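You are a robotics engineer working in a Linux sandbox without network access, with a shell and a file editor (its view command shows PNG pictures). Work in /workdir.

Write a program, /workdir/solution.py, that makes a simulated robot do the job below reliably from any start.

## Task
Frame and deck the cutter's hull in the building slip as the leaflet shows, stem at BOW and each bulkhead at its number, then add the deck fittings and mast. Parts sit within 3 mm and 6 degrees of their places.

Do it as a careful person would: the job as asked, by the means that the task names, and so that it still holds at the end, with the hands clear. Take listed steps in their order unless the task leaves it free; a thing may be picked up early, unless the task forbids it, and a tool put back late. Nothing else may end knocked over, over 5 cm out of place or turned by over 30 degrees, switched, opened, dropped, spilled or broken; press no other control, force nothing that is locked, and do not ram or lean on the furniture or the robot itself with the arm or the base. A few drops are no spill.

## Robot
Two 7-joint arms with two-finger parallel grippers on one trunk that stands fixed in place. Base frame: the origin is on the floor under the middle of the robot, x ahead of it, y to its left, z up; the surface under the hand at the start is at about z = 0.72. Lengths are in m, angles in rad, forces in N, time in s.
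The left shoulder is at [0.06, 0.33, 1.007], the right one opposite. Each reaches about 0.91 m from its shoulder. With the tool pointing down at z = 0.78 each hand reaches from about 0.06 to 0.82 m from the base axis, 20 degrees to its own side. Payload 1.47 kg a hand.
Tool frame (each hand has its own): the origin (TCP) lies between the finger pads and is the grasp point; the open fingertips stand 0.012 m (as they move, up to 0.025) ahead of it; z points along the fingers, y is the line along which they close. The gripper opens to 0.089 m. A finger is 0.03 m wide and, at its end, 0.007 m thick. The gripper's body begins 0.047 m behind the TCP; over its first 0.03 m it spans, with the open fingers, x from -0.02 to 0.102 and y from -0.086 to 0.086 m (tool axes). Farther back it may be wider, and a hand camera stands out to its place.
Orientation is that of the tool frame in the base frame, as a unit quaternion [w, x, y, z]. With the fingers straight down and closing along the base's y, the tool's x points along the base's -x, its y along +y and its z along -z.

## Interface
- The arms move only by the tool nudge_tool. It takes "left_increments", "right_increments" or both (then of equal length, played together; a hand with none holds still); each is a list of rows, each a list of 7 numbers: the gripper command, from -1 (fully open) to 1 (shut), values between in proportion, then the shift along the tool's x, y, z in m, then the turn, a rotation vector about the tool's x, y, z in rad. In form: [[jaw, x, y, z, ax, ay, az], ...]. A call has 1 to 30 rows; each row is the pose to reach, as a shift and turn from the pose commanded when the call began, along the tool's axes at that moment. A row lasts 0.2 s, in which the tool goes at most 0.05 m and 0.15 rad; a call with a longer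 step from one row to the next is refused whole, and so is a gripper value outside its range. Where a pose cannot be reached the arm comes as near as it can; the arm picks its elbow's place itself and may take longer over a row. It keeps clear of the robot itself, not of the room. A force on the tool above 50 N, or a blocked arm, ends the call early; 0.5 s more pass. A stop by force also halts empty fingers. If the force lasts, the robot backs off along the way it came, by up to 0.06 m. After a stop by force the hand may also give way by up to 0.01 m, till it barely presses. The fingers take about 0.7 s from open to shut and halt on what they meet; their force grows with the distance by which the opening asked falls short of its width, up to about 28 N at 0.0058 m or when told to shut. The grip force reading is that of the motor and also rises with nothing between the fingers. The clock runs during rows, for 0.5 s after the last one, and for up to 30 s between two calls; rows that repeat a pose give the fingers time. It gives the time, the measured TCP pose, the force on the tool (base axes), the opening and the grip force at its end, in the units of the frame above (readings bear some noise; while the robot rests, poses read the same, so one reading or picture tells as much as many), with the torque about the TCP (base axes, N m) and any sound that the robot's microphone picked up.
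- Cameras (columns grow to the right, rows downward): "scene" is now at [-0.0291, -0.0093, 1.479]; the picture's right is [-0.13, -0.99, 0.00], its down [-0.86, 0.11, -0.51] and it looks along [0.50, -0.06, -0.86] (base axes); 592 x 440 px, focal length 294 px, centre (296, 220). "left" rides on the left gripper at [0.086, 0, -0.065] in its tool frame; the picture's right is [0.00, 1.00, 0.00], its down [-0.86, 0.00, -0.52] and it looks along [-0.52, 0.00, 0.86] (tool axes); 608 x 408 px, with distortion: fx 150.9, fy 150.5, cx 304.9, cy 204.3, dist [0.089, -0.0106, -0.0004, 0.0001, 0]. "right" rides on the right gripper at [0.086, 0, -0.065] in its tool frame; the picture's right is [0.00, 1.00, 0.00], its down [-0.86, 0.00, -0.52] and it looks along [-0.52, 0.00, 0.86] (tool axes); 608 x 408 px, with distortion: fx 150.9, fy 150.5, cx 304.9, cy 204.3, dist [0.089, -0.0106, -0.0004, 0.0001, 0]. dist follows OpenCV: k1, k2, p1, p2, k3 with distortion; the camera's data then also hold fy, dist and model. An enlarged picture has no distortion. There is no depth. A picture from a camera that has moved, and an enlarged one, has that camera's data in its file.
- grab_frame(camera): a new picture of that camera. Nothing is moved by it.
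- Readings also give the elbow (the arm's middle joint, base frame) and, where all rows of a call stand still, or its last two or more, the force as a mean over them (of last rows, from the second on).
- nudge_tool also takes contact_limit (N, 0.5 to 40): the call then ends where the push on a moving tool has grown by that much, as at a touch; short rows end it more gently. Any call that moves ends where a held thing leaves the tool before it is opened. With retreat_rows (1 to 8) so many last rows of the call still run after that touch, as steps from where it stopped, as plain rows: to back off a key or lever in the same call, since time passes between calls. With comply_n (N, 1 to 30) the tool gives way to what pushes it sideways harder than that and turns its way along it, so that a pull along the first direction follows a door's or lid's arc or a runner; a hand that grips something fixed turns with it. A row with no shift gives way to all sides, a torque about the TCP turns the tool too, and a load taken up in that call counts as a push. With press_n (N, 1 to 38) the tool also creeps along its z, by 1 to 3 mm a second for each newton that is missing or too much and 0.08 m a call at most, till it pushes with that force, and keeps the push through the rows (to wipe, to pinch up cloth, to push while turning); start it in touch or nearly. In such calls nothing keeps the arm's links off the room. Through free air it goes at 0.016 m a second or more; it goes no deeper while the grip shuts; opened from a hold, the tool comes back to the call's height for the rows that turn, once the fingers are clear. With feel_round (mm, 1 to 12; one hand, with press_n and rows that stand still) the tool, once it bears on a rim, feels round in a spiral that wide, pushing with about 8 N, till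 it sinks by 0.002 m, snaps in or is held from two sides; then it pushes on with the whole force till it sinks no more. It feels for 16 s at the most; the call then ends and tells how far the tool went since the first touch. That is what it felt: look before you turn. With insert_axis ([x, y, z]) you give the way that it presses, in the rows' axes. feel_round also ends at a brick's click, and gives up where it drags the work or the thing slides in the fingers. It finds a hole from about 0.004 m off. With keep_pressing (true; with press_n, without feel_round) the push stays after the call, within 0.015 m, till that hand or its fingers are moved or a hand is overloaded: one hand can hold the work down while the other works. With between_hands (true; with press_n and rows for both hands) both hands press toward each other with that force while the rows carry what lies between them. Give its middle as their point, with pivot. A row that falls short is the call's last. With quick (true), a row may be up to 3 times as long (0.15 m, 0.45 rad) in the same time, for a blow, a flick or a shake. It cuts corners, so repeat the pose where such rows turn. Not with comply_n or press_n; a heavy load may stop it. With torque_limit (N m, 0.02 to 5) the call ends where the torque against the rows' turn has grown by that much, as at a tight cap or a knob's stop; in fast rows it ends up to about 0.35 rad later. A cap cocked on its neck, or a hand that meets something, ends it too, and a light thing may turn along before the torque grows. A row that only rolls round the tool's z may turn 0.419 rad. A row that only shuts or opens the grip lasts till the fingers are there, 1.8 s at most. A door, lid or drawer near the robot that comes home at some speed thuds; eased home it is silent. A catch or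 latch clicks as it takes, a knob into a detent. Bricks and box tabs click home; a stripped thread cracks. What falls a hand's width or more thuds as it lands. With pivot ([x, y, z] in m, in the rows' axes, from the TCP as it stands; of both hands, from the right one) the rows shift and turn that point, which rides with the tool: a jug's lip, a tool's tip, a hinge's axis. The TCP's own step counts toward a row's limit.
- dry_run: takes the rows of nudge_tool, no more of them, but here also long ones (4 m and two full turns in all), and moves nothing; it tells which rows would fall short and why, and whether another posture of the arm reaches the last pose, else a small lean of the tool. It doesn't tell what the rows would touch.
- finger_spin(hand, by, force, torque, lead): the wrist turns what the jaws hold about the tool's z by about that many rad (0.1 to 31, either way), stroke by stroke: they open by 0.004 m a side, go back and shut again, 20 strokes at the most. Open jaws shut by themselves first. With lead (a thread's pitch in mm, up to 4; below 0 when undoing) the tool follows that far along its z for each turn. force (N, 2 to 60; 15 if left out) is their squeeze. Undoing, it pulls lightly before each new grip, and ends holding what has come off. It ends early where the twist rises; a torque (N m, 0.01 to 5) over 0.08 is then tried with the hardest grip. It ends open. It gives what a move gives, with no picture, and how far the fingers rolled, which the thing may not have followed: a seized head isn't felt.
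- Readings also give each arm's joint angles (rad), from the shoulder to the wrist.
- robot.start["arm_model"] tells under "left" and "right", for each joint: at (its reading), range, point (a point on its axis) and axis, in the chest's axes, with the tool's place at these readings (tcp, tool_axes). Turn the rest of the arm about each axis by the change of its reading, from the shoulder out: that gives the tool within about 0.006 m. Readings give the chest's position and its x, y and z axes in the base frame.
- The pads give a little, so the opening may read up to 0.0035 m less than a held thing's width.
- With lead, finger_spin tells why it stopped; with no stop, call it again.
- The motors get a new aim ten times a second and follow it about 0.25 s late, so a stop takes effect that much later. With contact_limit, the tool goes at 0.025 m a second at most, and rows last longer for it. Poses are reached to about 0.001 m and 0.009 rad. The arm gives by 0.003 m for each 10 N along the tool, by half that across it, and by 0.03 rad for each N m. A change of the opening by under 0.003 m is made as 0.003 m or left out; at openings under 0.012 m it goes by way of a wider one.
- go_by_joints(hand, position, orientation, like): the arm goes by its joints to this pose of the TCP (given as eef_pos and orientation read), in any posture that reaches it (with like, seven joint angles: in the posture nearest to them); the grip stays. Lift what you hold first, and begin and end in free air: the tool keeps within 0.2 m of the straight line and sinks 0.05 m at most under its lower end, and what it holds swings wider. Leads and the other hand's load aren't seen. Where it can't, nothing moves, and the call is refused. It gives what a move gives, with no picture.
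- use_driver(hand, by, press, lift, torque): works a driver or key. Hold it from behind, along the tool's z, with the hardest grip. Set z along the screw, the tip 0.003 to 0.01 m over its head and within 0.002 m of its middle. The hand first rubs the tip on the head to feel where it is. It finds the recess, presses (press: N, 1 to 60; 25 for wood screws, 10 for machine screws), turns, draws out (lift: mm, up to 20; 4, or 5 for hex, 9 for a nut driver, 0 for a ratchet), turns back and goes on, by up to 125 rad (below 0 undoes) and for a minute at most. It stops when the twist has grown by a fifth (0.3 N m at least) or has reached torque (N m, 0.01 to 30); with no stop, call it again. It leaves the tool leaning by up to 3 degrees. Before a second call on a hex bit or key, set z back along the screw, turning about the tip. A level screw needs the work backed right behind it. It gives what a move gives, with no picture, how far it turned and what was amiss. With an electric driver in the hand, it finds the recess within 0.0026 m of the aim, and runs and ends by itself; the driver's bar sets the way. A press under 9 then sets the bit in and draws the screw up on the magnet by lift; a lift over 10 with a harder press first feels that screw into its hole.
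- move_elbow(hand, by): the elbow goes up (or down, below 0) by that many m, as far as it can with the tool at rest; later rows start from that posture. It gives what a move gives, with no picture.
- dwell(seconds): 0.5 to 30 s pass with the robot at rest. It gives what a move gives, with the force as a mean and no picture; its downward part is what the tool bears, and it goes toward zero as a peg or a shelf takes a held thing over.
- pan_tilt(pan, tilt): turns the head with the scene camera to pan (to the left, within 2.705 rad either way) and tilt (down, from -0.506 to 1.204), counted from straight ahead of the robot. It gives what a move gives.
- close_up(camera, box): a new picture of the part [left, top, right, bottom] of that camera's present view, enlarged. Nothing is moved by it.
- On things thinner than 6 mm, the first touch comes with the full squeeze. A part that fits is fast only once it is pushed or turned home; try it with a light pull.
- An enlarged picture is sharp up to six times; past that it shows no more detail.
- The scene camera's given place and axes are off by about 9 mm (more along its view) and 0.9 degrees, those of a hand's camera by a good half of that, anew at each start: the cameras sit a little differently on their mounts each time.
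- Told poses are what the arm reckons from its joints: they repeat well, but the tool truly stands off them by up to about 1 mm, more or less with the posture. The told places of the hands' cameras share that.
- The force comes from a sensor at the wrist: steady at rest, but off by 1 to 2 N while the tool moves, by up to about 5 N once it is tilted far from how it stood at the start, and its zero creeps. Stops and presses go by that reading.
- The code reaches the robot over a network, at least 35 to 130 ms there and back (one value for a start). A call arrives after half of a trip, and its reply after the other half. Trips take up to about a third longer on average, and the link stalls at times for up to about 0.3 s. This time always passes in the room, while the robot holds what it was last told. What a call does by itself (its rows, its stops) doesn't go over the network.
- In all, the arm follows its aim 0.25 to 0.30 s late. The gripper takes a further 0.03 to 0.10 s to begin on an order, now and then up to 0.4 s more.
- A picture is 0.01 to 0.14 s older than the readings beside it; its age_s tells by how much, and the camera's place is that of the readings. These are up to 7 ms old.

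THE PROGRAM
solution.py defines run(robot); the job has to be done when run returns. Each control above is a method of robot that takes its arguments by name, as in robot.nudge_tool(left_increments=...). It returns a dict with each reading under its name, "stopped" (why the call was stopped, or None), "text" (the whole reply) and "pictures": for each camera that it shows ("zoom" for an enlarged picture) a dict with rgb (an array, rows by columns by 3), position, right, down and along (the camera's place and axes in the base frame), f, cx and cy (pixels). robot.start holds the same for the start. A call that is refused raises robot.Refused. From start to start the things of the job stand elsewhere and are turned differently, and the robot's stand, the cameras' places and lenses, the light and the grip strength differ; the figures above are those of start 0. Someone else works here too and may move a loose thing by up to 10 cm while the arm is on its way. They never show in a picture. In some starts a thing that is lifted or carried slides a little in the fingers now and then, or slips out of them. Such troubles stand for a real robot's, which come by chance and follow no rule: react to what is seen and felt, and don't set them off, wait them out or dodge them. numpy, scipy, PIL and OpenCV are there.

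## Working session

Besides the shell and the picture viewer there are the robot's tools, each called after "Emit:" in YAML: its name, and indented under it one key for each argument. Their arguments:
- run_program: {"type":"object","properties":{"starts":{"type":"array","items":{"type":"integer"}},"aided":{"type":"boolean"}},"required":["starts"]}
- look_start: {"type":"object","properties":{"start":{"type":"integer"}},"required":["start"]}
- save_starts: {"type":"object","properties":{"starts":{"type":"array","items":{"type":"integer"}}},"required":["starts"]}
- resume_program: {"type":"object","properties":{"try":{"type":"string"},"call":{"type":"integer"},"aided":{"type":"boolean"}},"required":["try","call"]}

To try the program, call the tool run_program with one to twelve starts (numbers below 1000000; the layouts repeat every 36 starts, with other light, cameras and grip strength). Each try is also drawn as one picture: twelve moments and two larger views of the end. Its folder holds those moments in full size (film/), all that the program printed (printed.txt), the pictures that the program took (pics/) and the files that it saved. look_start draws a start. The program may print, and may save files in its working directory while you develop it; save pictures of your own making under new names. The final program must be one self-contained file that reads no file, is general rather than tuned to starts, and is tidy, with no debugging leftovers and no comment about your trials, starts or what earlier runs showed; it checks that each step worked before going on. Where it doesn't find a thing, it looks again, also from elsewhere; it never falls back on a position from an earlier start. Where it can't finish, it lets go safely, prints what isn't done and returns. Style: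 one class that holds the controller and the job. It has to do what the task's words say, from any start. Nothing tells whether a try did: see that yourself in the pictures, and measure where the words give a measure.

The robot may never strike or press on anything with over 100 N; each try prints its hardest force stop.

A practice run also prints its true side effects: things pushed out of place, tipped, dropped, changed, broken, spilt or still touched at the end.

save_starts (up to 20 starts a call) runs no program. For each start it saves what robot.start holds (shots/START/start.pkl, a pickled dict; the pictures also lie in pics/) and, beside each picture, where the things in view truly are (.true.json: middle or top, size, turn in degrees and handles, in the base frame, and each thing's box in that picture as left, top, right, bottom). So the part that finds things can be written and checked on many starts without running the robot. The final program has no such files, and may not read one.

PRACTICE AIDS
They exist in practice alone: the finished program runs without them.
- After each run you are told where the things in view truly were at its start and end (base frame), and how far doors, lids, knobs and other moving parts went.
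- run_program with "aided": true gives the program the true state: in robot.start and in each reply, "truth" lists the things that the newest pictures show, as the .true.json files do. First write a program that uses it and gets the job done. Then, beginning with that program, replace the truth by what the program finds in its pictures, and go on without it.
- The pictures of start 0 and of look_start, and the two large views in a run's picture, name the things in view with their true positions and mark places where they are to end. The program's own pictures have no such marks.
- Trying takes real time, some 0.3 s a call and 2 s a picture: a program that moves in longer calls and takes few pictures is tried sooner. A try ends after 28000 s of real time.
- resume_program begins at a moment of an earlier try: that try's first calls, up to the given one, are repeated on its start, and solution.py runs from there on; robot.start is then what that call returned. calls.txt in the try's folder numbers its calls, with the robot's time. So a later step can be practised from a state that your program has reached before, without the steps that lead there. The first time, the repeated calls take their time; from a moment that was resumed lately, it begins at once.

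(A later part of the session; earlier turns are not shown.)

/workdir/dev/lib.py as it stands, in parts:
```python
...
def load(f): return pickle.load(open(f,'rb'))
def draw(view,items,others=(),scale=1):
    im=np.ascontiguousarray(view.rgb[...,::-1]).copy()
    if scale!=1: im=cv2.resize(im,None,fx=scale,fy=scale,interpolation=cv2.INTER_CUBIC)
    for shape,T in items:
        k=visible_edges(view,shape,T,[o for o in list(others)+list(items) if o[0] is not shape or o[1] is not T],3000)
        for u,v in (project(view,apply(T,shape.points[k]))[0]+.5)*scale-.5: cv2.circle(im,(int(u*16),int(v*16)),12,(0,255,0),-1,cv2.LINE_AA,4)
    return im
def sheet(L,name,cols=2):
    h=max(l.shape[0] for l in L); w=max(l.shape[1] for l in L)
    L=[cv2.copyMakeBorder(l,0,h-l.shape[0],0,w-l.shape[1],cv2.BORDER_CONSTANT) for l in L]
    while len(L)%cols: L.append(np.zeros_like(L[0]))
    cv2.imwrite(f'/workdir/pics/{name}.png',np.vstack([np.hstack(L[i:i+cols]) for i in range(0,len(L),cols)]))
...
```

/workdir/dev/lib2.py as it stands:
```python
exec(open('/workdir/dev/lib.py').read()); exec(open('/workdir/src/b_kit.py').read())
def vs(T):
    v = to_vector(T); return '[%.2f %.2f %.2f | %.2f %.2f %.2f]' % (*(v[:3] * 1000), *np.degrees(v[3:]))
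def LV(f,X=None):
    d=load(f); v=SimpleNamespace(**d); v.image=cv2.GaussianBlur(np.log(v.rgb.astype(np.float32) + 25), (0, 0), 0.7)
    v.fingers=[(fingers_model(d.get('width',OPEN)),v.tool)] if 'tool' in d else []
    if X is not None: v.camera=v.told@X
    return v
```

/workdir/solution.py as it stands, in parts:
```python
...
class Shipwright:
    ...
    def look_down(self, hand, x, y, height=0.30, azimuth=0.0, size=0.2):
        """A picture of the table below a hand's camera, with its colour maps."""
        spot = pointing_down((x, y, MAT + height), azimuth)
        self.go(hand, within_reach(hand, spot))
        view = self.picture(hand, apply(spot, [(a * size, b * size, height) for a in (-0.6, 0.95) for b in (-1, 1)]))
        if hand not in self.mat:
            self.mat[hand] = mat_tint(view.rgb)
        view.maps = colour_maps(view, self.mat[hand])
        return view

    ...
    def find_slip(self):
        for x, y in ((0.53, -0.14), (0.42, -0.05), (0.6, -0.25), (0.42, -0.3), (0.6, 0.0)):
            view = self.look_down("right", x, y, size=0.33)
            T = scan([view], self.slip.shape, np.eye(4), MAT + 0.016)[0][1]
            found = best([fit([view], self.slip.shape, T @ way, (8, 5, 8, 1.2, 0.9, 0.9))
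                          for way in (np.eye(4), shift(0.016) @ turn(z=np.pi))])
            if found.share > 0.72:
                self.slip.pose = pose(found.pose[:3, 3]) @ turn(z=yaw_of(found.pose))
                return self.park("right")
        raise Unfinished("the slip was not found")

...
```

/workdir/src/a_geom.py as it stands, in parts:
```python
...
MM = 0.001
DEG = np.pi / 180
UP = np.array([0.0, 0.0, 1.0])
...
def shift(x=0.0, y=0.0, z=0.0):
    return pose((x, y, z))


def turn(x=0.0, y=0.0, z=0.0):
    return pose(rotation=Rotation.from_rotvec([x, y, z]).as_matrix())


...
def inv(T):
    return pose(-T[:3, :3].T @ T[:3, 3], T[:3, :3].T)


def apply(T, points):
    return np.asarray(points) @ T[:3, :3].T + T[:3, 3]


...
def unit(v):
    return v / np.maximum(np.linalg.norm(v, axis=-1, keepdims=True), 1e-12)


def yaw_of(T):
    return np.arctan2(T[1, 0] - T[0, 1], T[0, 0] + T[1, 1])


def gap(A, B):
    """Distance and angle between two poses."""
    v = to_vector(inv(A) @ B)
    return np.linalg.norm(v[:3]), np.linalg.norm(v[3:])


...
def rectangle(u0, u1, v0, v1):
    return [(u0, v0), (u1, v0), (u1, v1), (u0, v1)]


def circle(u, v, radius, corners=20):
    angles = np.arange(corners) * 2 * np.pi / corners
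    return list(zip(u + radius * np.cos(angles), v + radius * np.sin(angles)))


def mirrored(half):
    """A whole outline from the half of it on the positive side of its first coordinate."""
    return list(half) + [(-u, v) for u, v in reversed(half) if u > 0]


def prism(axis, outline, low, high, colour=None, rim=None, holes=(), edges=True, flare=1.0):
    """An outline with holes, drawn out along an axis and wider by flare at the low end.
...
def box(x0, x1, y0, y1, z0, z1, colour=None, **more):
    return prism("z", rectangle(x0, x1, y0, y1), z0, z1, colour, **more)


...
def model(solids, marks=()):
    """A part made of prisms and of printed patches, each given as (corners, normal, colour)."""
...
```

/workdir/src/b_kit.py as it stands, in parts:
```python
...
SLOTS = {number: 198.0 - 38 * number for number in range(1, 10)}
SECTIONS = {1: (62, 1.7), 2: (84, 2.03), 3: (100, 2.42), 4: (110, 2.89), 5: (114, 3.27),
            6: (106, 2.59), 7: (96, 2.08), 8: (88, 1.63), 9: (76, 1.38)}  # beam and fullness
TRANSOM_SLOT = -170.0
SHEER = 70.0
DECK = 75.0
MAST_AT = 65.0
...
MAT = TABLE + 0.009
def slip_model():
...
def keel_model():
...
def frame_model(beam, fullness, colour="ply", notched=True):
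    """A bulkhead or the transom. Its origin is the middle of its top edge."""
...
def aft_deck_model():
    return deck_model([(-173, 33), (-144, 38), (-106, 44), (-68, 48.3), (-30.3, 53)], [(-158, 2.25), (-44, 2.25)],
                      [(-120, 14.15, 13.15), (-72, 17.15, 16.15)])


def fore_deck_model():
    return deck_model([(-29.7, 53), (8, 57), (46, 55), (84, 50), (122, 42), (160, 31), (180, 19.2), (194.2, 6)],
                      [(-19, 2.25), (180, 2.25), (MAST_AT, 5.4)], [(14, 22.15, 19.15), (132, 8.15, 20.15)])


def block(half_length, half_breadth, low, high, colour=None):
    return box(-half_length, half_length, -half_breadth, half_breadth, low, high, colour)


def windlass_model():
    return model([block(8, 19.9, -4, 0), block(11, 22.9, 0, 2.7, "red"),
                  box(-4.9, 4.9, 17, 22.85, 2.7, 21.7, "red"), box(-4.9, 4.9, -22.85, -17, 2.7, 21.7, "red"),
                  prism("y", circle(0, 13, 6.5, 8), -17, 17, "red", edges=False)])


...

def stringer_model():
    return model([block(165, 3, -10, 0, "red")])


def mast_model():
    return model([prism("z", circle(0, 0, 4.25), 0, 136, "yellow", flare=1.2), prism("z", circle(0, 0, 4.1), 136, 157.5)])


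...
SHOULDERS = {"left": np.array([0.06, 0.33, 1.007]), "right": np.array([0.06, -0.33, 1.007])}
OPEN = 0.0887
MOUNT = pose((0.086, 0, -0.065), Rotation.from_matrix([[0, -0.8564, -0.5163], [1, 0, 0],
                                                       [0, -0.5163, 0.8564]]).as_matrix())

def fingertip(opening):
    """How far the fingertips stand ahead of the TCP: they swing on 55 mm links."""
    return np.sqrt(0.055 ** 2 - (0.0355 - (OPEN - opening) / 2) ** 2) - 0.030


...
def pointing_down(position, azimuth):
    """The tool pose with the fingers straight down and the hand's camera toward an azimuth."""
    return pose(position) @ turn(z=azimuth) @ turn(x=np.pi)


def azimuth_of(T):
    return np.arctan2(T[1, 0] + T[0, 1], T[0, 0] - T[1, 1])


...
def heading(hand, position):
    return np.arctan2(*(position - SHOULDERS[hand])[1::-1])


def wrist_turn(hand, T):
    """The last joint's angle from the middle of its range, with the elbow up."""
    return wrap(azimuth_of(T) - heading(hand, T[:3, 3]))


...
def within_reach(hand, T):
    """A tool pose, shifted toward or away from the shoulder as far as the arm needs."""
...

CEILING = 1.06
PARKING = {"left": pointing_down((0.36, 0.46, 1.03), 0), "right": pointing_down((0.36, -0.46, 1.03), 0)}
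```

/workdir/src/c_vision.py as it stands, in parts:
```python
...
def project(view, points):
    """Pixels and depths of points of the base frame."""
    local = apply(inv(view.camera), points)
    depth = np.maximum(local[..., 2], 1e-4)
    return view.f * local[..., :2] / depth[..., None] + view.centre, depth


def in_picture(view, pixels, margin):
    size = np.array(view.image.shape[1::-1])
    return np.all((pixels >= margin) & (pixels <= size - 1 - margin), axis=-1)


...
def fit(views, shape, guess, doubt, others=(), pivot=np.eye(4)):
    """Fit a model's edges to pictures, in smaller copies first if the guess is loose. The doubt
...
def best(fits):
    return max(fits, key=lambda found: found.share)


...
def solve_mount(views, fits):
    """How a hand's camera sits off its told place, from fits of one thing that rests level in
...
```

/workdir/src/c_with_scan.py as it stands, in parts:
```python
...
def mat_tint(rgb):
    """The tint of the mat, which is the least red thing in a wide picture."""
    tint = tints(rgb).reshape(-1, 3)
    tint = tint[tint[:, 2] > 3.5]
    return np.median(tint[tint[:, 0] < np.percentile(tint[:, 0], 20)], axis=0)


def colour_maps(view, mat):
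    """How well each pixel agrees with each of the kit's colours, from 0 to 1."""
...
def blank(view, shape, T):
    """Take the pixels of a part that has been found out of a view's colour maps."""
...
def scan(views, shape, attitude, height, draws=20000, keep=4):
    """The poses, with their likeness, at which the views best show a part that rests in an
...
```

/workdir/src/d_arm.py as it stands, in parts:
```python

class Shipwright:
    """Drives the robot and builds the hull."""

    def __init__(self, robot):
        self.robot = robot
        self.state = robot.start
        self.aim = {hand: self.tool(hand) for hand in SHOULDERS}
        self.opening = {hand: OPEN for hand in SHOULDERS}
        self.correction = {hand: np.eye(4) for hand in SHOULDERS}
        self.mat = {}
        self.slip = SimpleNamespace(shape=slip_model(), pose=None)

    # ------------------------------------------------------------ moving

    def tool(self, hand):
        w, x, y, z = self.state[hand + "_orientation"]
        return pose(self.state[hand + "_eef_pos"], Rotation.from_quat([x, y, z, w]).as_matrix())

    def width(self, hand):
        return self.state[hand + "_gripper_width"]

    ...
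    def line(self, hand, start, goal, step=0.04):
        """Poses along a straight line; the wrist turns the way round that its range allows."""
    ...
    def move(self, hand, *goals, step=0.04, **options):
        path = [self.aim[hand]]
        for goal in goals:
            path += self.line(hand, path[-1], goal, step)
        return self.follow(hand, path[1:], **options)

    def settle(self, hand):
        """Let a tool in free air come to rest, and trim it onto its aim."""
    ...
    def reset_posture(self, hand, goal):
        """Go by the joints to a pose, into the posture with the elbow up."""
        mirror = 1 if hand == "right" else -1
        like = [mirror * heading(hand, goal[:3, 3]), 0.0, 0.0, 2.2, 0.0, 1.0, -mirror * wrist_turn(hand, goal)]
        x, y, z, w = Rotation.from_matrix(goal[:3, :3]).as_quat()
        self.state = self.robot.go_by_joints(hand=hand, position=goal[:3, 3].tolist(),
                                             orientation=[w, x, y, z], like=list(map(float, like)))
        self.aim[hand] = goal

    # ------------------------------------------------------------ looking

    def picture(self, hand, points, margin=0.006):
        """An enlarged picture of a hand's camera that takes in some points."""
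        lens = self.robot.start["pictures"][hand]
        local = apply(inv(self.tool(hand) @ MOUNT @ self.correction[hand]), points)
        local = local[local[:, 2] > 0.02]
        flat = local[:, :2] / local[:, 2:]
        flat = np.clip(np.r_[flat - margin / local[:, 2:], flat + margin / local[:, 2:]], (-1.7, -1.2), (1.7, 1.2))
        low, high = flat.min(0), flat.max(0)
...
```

View /workdir/pics/m.png

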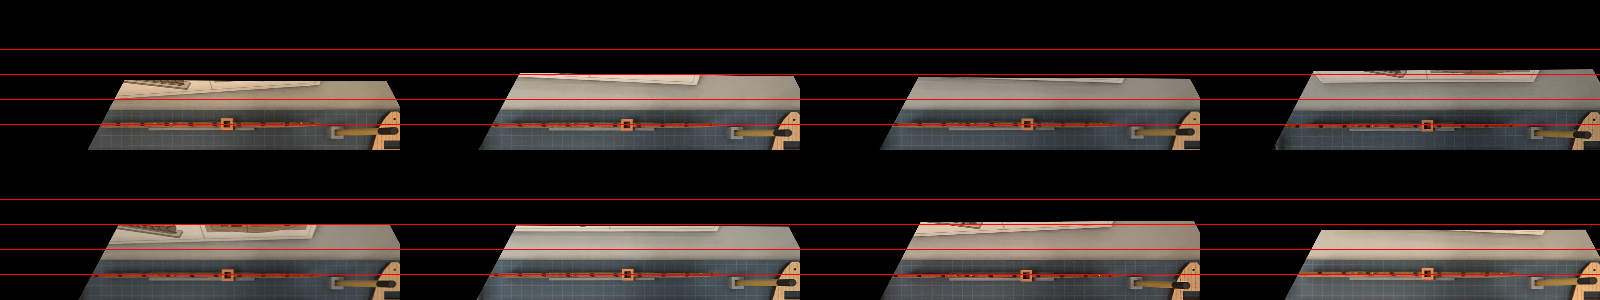

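```bash
cd /workdir; python3 - <<'E'
s=open('src/b_kit.py').read()
i,j=s.index('def windlass_model('),s.index('def stringer_model(')
s=s[:i]+'''def plug(half_length, half_breadth):
    """The chamfered foot of a fitting."""
    outline = rectangle(-half_length, half_length, -half_breadth, half_breadth)
    return [prism("z", outline, -3.7, 0, "ply"),
            prism("z", outline, -4.7, -3.7, "ply", flare=1 - 1 / np.array([half_length, half_breadth]))]


def windlass_model():
    return model([*plug(8, 20), block(10.9, 22.9, 0, 2.9, "red"),
                  box(-4.9, 4.9, 17, 22.9, 2.9, 21.8, "red"), box(-4.9, 4.9, -22.9, -17, 2.9, 21.8, "red"),
                  prism("y", circle(0, 13, 6, 8), -17, 17, "red", edges=False)])


def grating_model():
    holes = [np.c_[rectangle(x - 1.4, x + 1.4, y - 1.4, y + 1.4), np.full(4, 11.2)]
             for x in range(-18, 19, 6) for y in range(-15, 16, 6)]
    return model([*plug(22, 19), block(24.8, 21.8, 0, 9.6), block(23, 20, 9.6, 11.2, "yellow")],
                 [(corners, UP, "yellow") for corners in holes])


def companion_model():
    return model([*plug(17, 16), block(19.8, 18.75, 0, 17.2, "red"), block(20.85, 19.85, 17.2, 19.2, "red")])


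def skylight_model():
    panes = [np.array(rectangle(x - 4.1, x + 4.1, side * 3, side * 13.4)) for x in (-10, 0, 10) for side in (1, -1)]
    return model([*plug(14, 13), prism("x", mirrored([(0, 17.15), (16, 11.05), (16, 0)]), -17, 17, "white")],
                 [(np.c_[pane, 17.2 - 0.381 * np.abs(pane[:, 1])],
                   unit(np.array([0, 0.381 * np.sign(pane[0, 1]), 1])), "pane") for pane in panes])


'''+s[j:]
s=s.replace('''def stringer_model():''','''def stringer_model():''')
s=s[:s.index('\n\nCEILING = 1.06')]
s=s.replace('''OPEN = 0.0887
''','''OPEN = 0.0887
CEILING = 1.06
''')
s+='''

def parking(hand):
    return pointing_down((0.36, 1.4 * SHOULDERS[hand][1], 1.03), 0)


def raised(T, height):
    return shift(z=height) @ T


def backed_off(T, distance):
    """A tool pose moved upward in the plane of its pads."""
    return pose(distance * unit(UP - T[2, 1] * T[:3, 1])) @ T


def lowest_of_hand(T, opening):
    y, z = opening / 2 + 0.007, fingertip(opening)
    corners = [(0.015, y, z), (-0.015, y, z), (0.022, y + 0.035, -0.047), (-0.022, y + 0.035, -0.047),
               (0.108, 0.035, -0.047), (-0.055, 0.055, -0.11), (-0.065, 0.065, -0.27)]
    return apply(T, np.r_[corners, np.multiply(corners, (1, -1, 1))])[:, 2].min()


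def room(T, opening, points):
    """How far, up to 0.03 m, the nearest of some points is from a hand."""
    points = points[points[:, 2] > lowest_of_hand(T, opening) - 0.03]
    x, y, z = apply(inv(T), points).T
    back, out = fingertip(opening) - z, np.abs(y) - opening / 2
    finger = np.max([np.abs(x) - 0.015, -out, out - 0.007 - 0.3 * np.maximum(back, 0), -back], 0)
    links = np.max([np.abs(x) - 0.022, out - 0.042, z + 0.047], 0)
    camera = np.max([np.abs(x - 0.054) - 0.054, np.abs(y) - 0.035, z + 0.047], 0)
    wrist = np.maximum(np.hypot(x, y) - 0.065, z + 0.09)
    return np.min([finger, links, camera, wrist], initial=0.03)


# ---------------------------------------------------------------- the parts and how to hold them

def holds(centre, azimuth, width, gape, depths, leans=(0,), cost=0.0):
    """Ways to hold a part at a point (mm), with the hand's camera toward an azimuth (degrees) or opposite.
    The fingers come wider than the part by gape, and their tips go past the point by one of the depths."""
    centre = np.multiply(centre, MM)
    return [SimpleNamespace(pose=pointing_down(centre, (azimuth + flip) * DEG) @ turn(y=lean * DEG)
                            @ shift(z=depth * MM - fingertip(width * MM)),
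                            centre=centre, width=width * MM, opening=(width + gape) * MM, cost=cost + 0.4 * rank,
                            family=(*centre, azimuth))
            for flip in (0, 180) for lean in leans for rank, depth in enumerate(depths)]


def new_part(name, shape, place, base, ways, rest, entry, caught, lift=30, twins=2, pads=((0, 0, 0),), kind=None):
    """A part of the kit (mm). It goes to a place in the hull, on a base part. Rest is its height over the mat as it
    comes, and lift how far to raise it from there. It goes in from entry above its place, and cannot miss any
    more from caught above it. It looks alike in so many twins about its z, and may be pressed on its pads."""
    return SimpleNamespace(name=name, kind=kind or name, shape=shape, place=pose(np.multiply(place, MM)), base=base,
                           holds=ways, rest=rest * MM, entry=entry * MM, caught=caught * MM, lift=lift * MM,
                           twins=[turn(z=2 * np.pi * k / twins) for k in range(twins)], pads=np.multiply(pads, MM),
                           pose=None, sure=False, done=False, racked=kind != "fitting", setbacks=[])


def kit(slip):
    """The parts in the leaflet's order."""
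    keel = new_part("keel", keel_model(), (0, 0, 0), slip, holds((10, 0, 58), 0, 5, 20, (16,), (0, -15, 15)),
                    rest=0, entry=20, caught=6, lift=40, twins=1, pads=[(-125, 0, SHEER), (140, 0, SHEER)])
    frames = [(f"bulkhead {number}", frame_model(*SECTIONS[number]), x) for number, x in SLOTS.items()]
    frames.append(("transom", frame_model(66, 1.15, "red", notched=False), TRANSOM_SLOT))
    parts = [keel]
    for name, shape, x in frames:
        ways = [way for y in (26, -26) for way in holds((0, y, -8), 90, 5, 11, (12, 6), (0, -15, 15, -30, 30))]
        parts.append(new_part(name, shape, (x, 0, SHEER), keel, ways, rest=54, entry=60, caught=20, lift=60,
                              kind="frame"))
    shape = stringer_model()
    for name, y in (("port stringer", 20), ("starboard stringer", -20)):
        parts.append(new_part(name, shape, (-2.3, y, SHEER), keel, holds((-8.7, 0, -3), 0, 6, 8, (3,)),
                              rest=18, entry=15, caught=7, pads=[(x - 8.7, 0, 0) for x in (-133, -57, 19, 95, 171)],
                              kind="stringer"))
    aft = new_part("aft deck", aft_deck_model(), (-101.65, 0, DECK), keel,
                   [way for y in (32.9, -32.9) for way in holds((29.65, y, -2), 0, 33.5, 7, (2,))],
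                   rest=17, entry=14, caught=3, twins=1, pads=[(-42, 0, 0), (4, 0, 0)], kind="deck")
    fore = new_part("fore deck", fore_deck_model(), (82.25, 0, DECK), keel,
                    [way for y in (38.1, -38.1) for way in holds((-68.25, y, -2), 0, 37.85, 8, (2,))],
                    rest=17, entry=14, caught=3, twins=1, pads=[(-35, 0, 0), (15, 0, 0), (78, 0, 0)], kind="deck")
    parts += [aft, fore]
    leans = range(-165, 166, 15)
    for name, shape, x, deck, middle, top, breadth, length in (
            ("windlass", windlass_model(), 132, fore, 12, 21.8, 45.8, 14),
            ("grating", grating_model(), 14, fore, 11, 11.2, 43.6, 49.6),
            ("skylight", skylight_model(), -120, aft, 11, 17.1, 32, 34),
            ("companion", companion_model(), -72, aft, 15, 19.2, 39.7, 41.7)):
        ways = holds((0, 0, middle), 0, breadth, 14, (8, 5, 2), leans)
        ways += holds((0, 0, middle), 90, length, 14, (8, 5, 2), leans, cost=2.0 if name == "windlass" else 0.3)
        parts.append(new_part(name, shape, (x, 0, DECK), deck, ways, rest=4.7, entry=10, caught=2.5,
                              pads=[(0, 0, top)], kind="fitting"))
    ways = [way for azimuth in range(0, 180, 45) for way in holds((0, 0, 147), azimuth, 8.2, 16, (9,), (0, -15, 15))]
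    parts.append(new_part("mast", mast_model(), (MAST_AT, 0, 40), fore, ways, rest=1.5, entry=42, caught=20,
                          lift=35, twins=8, pads=[(0, 0, 157.5)]))
    return parts


def attitudes(part):
    """The ways in which a part may come to rest, each with the height of its origin over the mat."""
    ways = [(np.eye(4), part.rest)]
    if part.kind == "fitting":
        turns = [(tilt * np.cos(a), tilt * np.sin(a)) for tilt in (20, 38) for a in np.arange(4) * np.pi / 4]
        for x, y in [*turns, (0, 100), (90, 0), (180, 0)]:
            attitude = turn(x * DEG, y * DEG)
            ways.append((attitude, -apply(attitude, part.shape.corners)[:, 2].min() - 0.006))
    return ways


def tilt_of(T):
    return np.arccos(np.clip(T[2, 2], -1, 1))


def nearest_twin(part, T, like):
    return min((T @ twin for twin in part.twins), key=lambda other: gap(other, like)[1])
'''
open('src/b_kit.py','w').write(s)

s=open('src/d_arm.py').read()
i,j=s.index('\n\nclass Shipwright'),s.index('    # ------------------------------------------------------------ moving')
s='''

# ---------------------------------------------------------------- the controller

class Setback(Exception):
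    """A step did not work."""


class Shipwright:
    """Drives the robot and builds the hull."""

    def __init__(self, robot):
        self.robot = robot
        self.state = robot.start
        self.aim = {hand: self.tool(hand) for hand in SHOULDERS}
        self.opening = {hand: OPEN for hand in SHOULDERS}
        self.correction = {hand: np.eye(4) for hand in SHOULDERS}
        self.mat = {}
        self.busy = None
        self.load = None
        self.racks = np.zeros((0, 3))
        self.slip = new_part("slip", slip_model(), (0, 0, 0), None, [], rest=16, entry=0, caught=0, twins=1)
        self.parts = kit(self.slip)

'''+s[j:]
s=s.replace('''    # ------------------------------------------------------------ looking
''','''    def cloud(self, *without):
        """Points on all the things whose places are known."""
        return np.vstack([apply(T, shape.skin[::3]) for shape, T in self.bodies(*without)] + [np.zeros((1, 3))])

    def bodies(self, *without):
        return [(part.shape, part.pose) for part in [self.slip, *self.parts]
                if part.pose is not None and not any(part is other for other in without)]

    def travel(self, hand, goal):
        """Take a hand to a pose over whatever stands between; the other hand first makes way."""
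        if self.busy not in (None, hand):
            self.travel(self.busy, parking(self.busy))
        self.busy = hand
        ends = (self.aim[hand], goal)
        cloud = self.cloud(*([self.load.part] if self.load else []))
        for height in np.arange(max(T[2, 3] for T in ends), CEILING + 0.1, 0.015):
            over = [within_reach(hand, raised(T, height - T[2, 3])) if height > T[2, 3] + 0.03
                    else raised(T, height - T[2, 3]) for T in ends]
            if all(self.passes(hand, T, cloud) for T in self.line(hand, *over, step=0.025)):
                break
        self.move(hand, *over, goal)
        self.settle(hand)

    def passes(self, hand, T, cloud):
        if room(T, self.opening[hand], cloud) < 0.01:
            return False
        if not self.load:
            return True
        corners = apply(T @ self.load.held, self.load.part.shape.corners)
        low, high = corners.min(0) - (0.02, 0.02, 0.012), corners.max(0) + (0.02, 0.02, 1)
        return not np.all((cloud > low) & (cloud < high), 1).any()

    def creep(self, hand, goal, limit, step=0.002):
        """Go slowly to a pose until a touch. Gives the distance that is left."""
        self.move(hand, goal, step=step, contact_limit=limit)
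        return gap(self.tool(hand), goal)[0]

    # ------------------------------------------------------------ looking
''')
open('src/d_arm.py','w').write(s)
E
cat > src/e_job.py <<'E'

    def look_down(self, hand, x, y, size=0.2):
        """A picture of the table below a hand's camera, with its colour maps."""
        spot = pointing_down((x, y, MAT + 0.3), 0)
        self.travel(hand, within_reach(hand, spot))
        view = self.picture(hand, apply(spot, [(a * size, b * size, 0.3) for a in (-0.6, 0.95) for b in (-1, 1)]))
        self.mat.setdefault(hand, mat_tint(view.rgb))
        view.maps = colour_maps(view, self.mat[hand])
        return view

    def look_round(self, hand, spot, azimuths, points):
        """Pictures of some points from above a spot, with the camera toward each of the azimuths."""
        views, cloud = [], self.cloud()
        for azimuth in azimuths:
            T = within_reach(hand, pointing_down(spot, azimuth))
            while room(T, self.opening[hand], cloud) < 0.015:
                T = within_reach(hand, raised(T, 0.015))
            self.travel(hand, T)
            views.append(self.picture(hand, points))
        return views

    def look_twice(self, hand, points):
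        """Pictures from where a hand is, and with its wrist turned."""
        T, views = self.aim[hand], [self.picture(hand, points)]
        azimuth = azimuth_of(T) - 1.1 * np.copysign(1, wrist_turn(hand, T))
        return views + self.look_round(hand, T[:3, 3], [azimuth], points)

    def nearest_hand(self, spot):
        return min(SHOULDERS, key=lambda hand: np.linalg.norm(spot - SHOULDERS[hand]) - 0.08 * (hand == self.busy))

    def refit(self, part, views, doubt, guess=None, **more):
        return fit(views, part.shape, part.pose if guess is None else guess, doubt, self.bodies(part), **more)

    # ------------------------------------------------------------ getting ready

    def prepare(self):
        for hand in SHOULDERS:
            self.move(hand, raised(self.aim[hand], CEILING - self.aim[hand][2, 3]))
            self.reset_posture(hand, parking(hand))
        self.find_slip()
        for hand in ("right", "left"):
            self.calibrate(hand)
        self.survey()

    def find_slip(self):
        for x, y in ((0.53, -0.14), (0.42, -0.05), (0.6, -0.25), (0.42, -0.3), (0.6, 0.0)):
            view = self.look_down("right", x, y, size=0.33)
            T = scan([view], self.slip.shape, np.eye(4), MAT + self.slip.rest)[0][1]
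            found = best([fit([view], self.slip.shape, T @ way, (8, 5, 8, 1.2, 0.9, 0.9))
                          for way in (np.eye(4), shift(0.016) @ turn(z=np.pi))])
            if found.share > 0.72:
                self.slip.pose = pose(found.pose[:3, 3]) @ turn(z=yaw_of(found.pose))
                return
        raise Setback("the slip was not found")

    def calibrate(self, hand):
        """Find how a hand's camera sits on its mount, from pictures of the slip from all round."""
        slip, views = self.slip, []
        for height, azimuth, lean in ((0.19, -1.7, 0.45), (0.11, -1.7, 0), (0.19, -0.8, -0.15), (0.19, 0, 0.45),
                                      (0.19, 0.8, -0.15), (0.11, 1.7, 0), (0.19, 1.7, 0.45)):
            spot = apply(slip.pose, (0, 0, height))
            self.travel(hand, within_reach(hand, pointing_down(spot, heading(hand, spot) + azimuth) @ turn(y=lean)))
            views.append(self.picture(hand, apply(slip.pose, slip.shape.corners), 0.02))
        self.move(hand, raised(self.aim[hand], 0.09))
        for doubt in ((8, 8, 8, 1.2, 1.2, 1.2), (3, 3, 3, 0.5, 0.5, 0.5), (1, 1, 1, 0.4, 0.3, 0.3)):
            fits = [self.refit(slip, [view], doubt) for view in views]
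            self.correction[hand], slip.pose, miss = solve_mount(views, fits)
            for view in views:
                view.camera = view.told @ self.correction[hand]

    def overview(self):
        """Pictures of the whole work area."""
        x, y = self.slip.pose[:2, 3]
        return [self.look_down(hand, x + ahead, y + (outer if outside else inner))
                for hand, inner, outer in (("left", 0.1, 0.33), ("right", -0.12, -0.36))
                for ahead, outside in ((-0.02, False), (-0.02, True), (-0.2, True), (-0.2, False))]

    def survey(self):
        """Find the parts, the plainest first, each among what the ones before have left."""
        views = self.overview()
        order = ["keel", "deck", "stringer", "mast", "frame", "fitting"]
        for view in views:
            blank(view, self.slip.shape, self.slip.pose)
        for part in sorted(self.parts, key=lambda part: (order.index(part.kind), -len(part.shape.skin))):
            for guess in self.sightings(part, views):
                if part.pose is not None:
                    break
                owner = self.identify(part, guess, views)
                for view in views if owner else []:
                    blank(view, owner.shape, owner.pose)
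        self.racks = {part.name: apply(part.pose, part.shape.skin[::5]) for part in self.parts
                      if part.racked and part.pose is not None}
        self.racks = {name: points[points[:, 2] < MAT + 0.025] for name, points in self.racks.items()}

    def sightings(self, part, views):
        """The likeliest few places at which some views show a part."""
        ways = attitudes(part)
        found = [hit for attitude, height in ways[:1] + ways[-3:-1] for hit in scan(views, part.shape, attitude, MAT + height)]
        places = []
        for _, T in sorted(found, key=lambda hit: -hit[0]):
            if all(gap(T, other)[0] > 0.025 for other in places):
                places.append(T)
        return places[:4]

    def identify(self, part, guess, views):
        """Which part, of those like one, the survey's views show at a pose; that part gets the pose."""
        if part.kind == "fitting":
            part.pose = guess
            return part
        views = [view for view in views if in_picture(view, project(view, guess[:3, 3])[0], 0)]
        kin = [other for other in self.parts if other.kind == part.kind == "frame" and other.pose is None] or [part]
        first = self.refit(part, views, (2, 7, 2, 1, 1, 1.5) if part.kind == "frame" else (5, 3, 2, 1, 1, 1), guess)
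        fits = [self.refit(other, views, (0.7, 4, 0.7, 0.7, 0.7, 0.7), first.pose) for other in kin]
        owner, found = max(zip(kin, fits), key=lambda pair: pair[1].share)
        if found.share < 0.6:
            return None
        owner.pose, owner.sure = nearest_twin(owner, found.pose, self.slip.pose @ turn(z=0.7)), True
        return owner
E
cat > dev/t13.py <<'E'
exec(open('/workdir/dev/lib2.py').read())
exec(open('/workdir/src/d_arm.py').read()+open('/workdir/src/e_job.py').read())
class Fake(Shipwright):
    def __init__(s,d):
        s.d=d; s.mat,s.correction,S=load(d+'cal.pkl'); s.slip=new_part("slip", slip_model(), (0, 0, 0), None, [], rest=16, entry=0, caught=0, twins=1); s.slip.pose=S; s.parts=kit(s.slip); s.busy=s.load=None
    def overview(s):
        V=[LV(s.d+f'over{i}.pkl') for i in range(8)]
        for v in V: v.maps=colour_maps(v,s.mat[v.hand])
        return V
    def refit(s,part,*a,**k):
        f=Shipwright.refit(s,part,*a,**k); s.log.append('%s %.2f'%(part.name[-2:],f.share)); return f
    def identify(s,part,guess,views):
        s.log=[]; t=time.time(); o=Shipwright.identify(s,part,guess,views); print(part.name,'->',o and (o.name,vs(o.pose)),' '.join(s.log),round(time.time()-t,1)); return o
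if __name__=='__main__':
  for n in sys.argv[1:]:
    w=Fake(f'runs/013_start{n}/'); t=time.time(); w.survey(); print(time.time()-t); pickle.dump({p.name:p.pose for p in w.parts},open(w.d+'poses.pkl','wb'))
E
python3 dev/t13.py 15
```

```text
keel -> ('keel', '[748.62 -141.38 730.42 | 0.55 0.35 -89.80]') el 0.87 el 0.87 0.3
fore deck -> ('fore deck', '[663.35 -511.99 746.07 | -0.18 0.21 0.12]') ck 0.97 ck 0.97 0.2
aft deck -> ('aft deck', '[508.00 -352.72 746.98 | -0.34 0.32 -89.86]') ck 0.92 ck 0.92 0.2
port stringer -> ('port stringer', '[520.58 -82.27 747.33 | -0.67 1.06 -90.04]') er 0.90 er 0.90 0.2
starboard stringer -> ('starboard stringer', '[558.60 -82.48 747.46 | -0.06 0.49 -90.01]') er 0.92 er 0.92 0.2
mast -> ('mast', '[736.27 -397.67 731.64 | 1.60 0.42 -42.74]') st 0.82 st 0.81 0.1
bulkhead 5 -> ('bulkhead 5', '[757.87 195.01 784.87 | 0.33 -0.22 -0.01]')  5 0.90  1 0.63  2 0.63  3 0.68  4 0.82  5 0.92  6 0.72  7 0.68  8 0.63  9 0.69 om 0.59 0.5
bulkhead 4 -> ('bulkhead 4', '[655.95 194.93 783.52 | -0.20 0.54 -0.07]')  4 0.87  1 0.66  2 0.62  3 0.70  4 0.87  6 0.75  7 0.61  8 0.64  9 0.62 om 0.58 0.7
bulkhead 6 -> ('bulkhead 6', '[554.30 195.02 783.67 | 0.55 0.32 -0.11]')  6 0.82  1 0.60  2 0.62  3 0.73  6 0.85  7 0.69  8 0.62  9 0.60 om 0.50 1.1
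bulkhead 3 -> ('bulkhead 3', '[486.62 194.44 784.33 | 0.81 0.57 0.01]')  3 0.80  1 0.59  2 0.66  3 0.81  7 0.76  8 0.61  9 0.57 om 0.51 0.6
bulkhead 7 -> ('bulkhead 8', '[690.15 193.91 784.30 | -0.46 -0.28 -0.11]')  7 0.70  1 0.59  2 0.72  7 0.70  8 0.73  9 0.55 om 0.57 0.3
bulkhead 7 -> ('bulkhead 2', '[521.00 194.60 794.07 | -0.64 -0.64 -0.37]')  7 0.58  1 0.51  2 0.63  7 0.62  9 0.60 om 0.58 0.5
bulkhead 7 -> ('transom', '[723.84 186.06 785.02 | 0.03 -0.34 -0.06]')  7 0.82  1 0.88  7 0.84  9 0.91 om 0.91 0.2
bulkhead 7 -> ('bulkhead 9', '[622.33 194.63 783.85 | -0.62 1.15 -0.20]')  7 0.48  1 0.52  7 0.48  9 0.69 0.6
bulkhead 1 -> ('bulkhead 1', '[588.09 194.75 784.13 | 0.77 -0.35 -0.16]')  1 0.74  1 0.73  7 0.51 0.5
grating -> ('grating', '[462.72 -588.01 733.70 | 0.00 0.00 151.48]')  0.0
companion -> ('companion', '[436.48 -43.66 733.70 | 0.00 0.00 -57.25]')  0.0
windlass -> ('windlass', '[414.86 -483.45 734.24 | 129.95 16.91 -109.04]')  0.0
skylight -> ('skylight', '[467.44 91.42 733.70 | 0.00 0.00 75.44]')  0.0
45.891042709350586
```

```bash
cd /workdir; cat > dev/t14.py <<'E'
__name__='x'; exec(open('/workdir/dev/t13.py').read())
for n in sys.argv[1:]:
    w=Fake(f'runs/013_start{n}/'); V=w.overview(); tr=load(w.d+'truth.pkl'); F=w.parts[1:11]
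    for p,t in zip(F,tr[1:11]): p.pose=shift(*t['centre'][:2],.783)@turn(z=t['yaw']*DEG)
    for p in F:
        U=[v for v in V if in_picture(v,project(v,p.pose[:3,3])[0],0)]
        f=Shipwright.refit(w,p,U,(.7,.7,.7,.5,.5,.5)); p.pose=f.pose
        print(p.name[-2:],len(U),vs(f.pose),' '.join('%.2f%s'%(fit(U,q.shape,f.pose,(.3,.3,.3,.2,.2,.2),w.bodies(p)).share,'*' if q is p else ' ') for q in F))
    if n==sys.argv[1]: sheet([draw(V[i],w.bodies(w.slip),scale=1.5) for i in(4,5,6,7)],'m',2)
E
python3 dev/t14.py 15 0
```

```text
 1 3 [588.10 194.85 783.94 | 0.48 -0.32 -0.13] 0.74* 0.53  0.51  0.51  0.49  0.50  0.49  0.51  0.56  0.63 
 2 1 [723.90 194.85 784.07 | -0.25 -0.19 -0.10] 0.84  0.90* 0.78  0.73  0.73  0.75  0.82  0.85  0.86  0.76 
 3 2 [486.45 194.79 783.50 | 0.24 0.47 0.11] 0.58  0.65  0.80* 0.65  0.60  0.68  0.74  0.53  0.58  0.52 
 4 1 [655.77 194.95 782.87 | -0.17 0.39 -0.10] 0.65  0.59  0.66  0.88* 0.74  0.80  0.58  0.59  0.65  0.58 
 5 1 [758.02 194.95 783.69 | 0.10 -0.17 -0.01] 0.64  0.64  0.69  0.79  0.90* 0.71  0.67  0.62  0.68  0.55 
 6 3 [554.28 195.06 783.62 | 0.37 0.26 -0.07] 0.59  0.58  0.72  0.64  0.61  0.82* 0.67  0.61  0.60  0.51 
 7 1 [689.74 194.90 783.28 | -0.16 -0.19 -0.02] 0.56  0.70  0.59  0.55  0.51  0.53  0.70* 0.71  0.54  0.48 
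 8 2 [520.36 194.99 783.34 | -0.15 0.37 -0.02] 0.59  0.77  0.57  0.56  0.55  0.54  0.56  0.78* 0.65  0.55 
 9 3 [622.21 194.80 783.93 | -0.10 0.35 -0.16] 0.57  0.48  0.47  0.47  0.46  0.47  0.47  0.49  0.74* 0.38 
om 2 [715.34 93.03 783.56 | 0.55 -0.75 -90.49] 0.46  0.40  0.38  0.37  0.35  0.38  0.39  0.39  0.38  0.78*
 1 3 [386.90 244.69 783.16 | 0.18 -0.36 0.19] 0.79* 0.58  0.55  0.53  0.52  0.53  0.56  0.58  0.59  0.59 
 2 1 [522.99 244.46 783.60 | -0.30 -0.43 -0.06] 0.88  0.97* 0.82  0.77  0.76  0.76  0.82  0.91  0.92  0.80 
 3 1 [285.13 245.05 783.37 | 0.13 0.60 -0.07] 0.59  0.57  0.81* 0.65  0.61  0.72  0.72  0.50  0.55  0.58 
 4 2 [455.00 244.65 782.88 | -0.08 0.40 0.03] 0.65  0.57  0.64  0.79* 0.73  0.74  0.59  0.58  0.65  0.56 
 5 1 [557.03 244.63 783.50 | 0.06 -0.10 0.02] 0.63  0.65  0.66  0.81  0.94* 0.72  0.64  0.61  0.62  0.53 
 6 3 [353.07 244.64 783.23 | 0.19 0.02 0.04] 0.66  0.64  0.75  0.67  0.64  0.88* 0.69  0.63  0.64  0.53 
 7 1 [488.96 244.44 783.01 | -0.20 0.16 0.02] 0.69  0.82  0.73  0.64  0.64  0.60  0.85* 0.80  0.76  0.64 
 8 1 [319.00 244.77 783.55 | 0.08 1.10 -0.10] 0.81  0.81  0.77  0.79  0.77  0.75  0.78  0.93* 0.83  0.57 
 9 3 [421.01 244.79 783.26 | 0.11 0.50 0.08] 0.57  0.54  0.48  0.48  0.45  0.48  0.48  0.58  0.77* 0.39 
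om 2 [514.00 142.83 783.25 | -0.48 -0.42 -90.06] 0.61  0.48  0.46  0.43  0.43  0.46  0.47  0.47  0.49  0.82*
```

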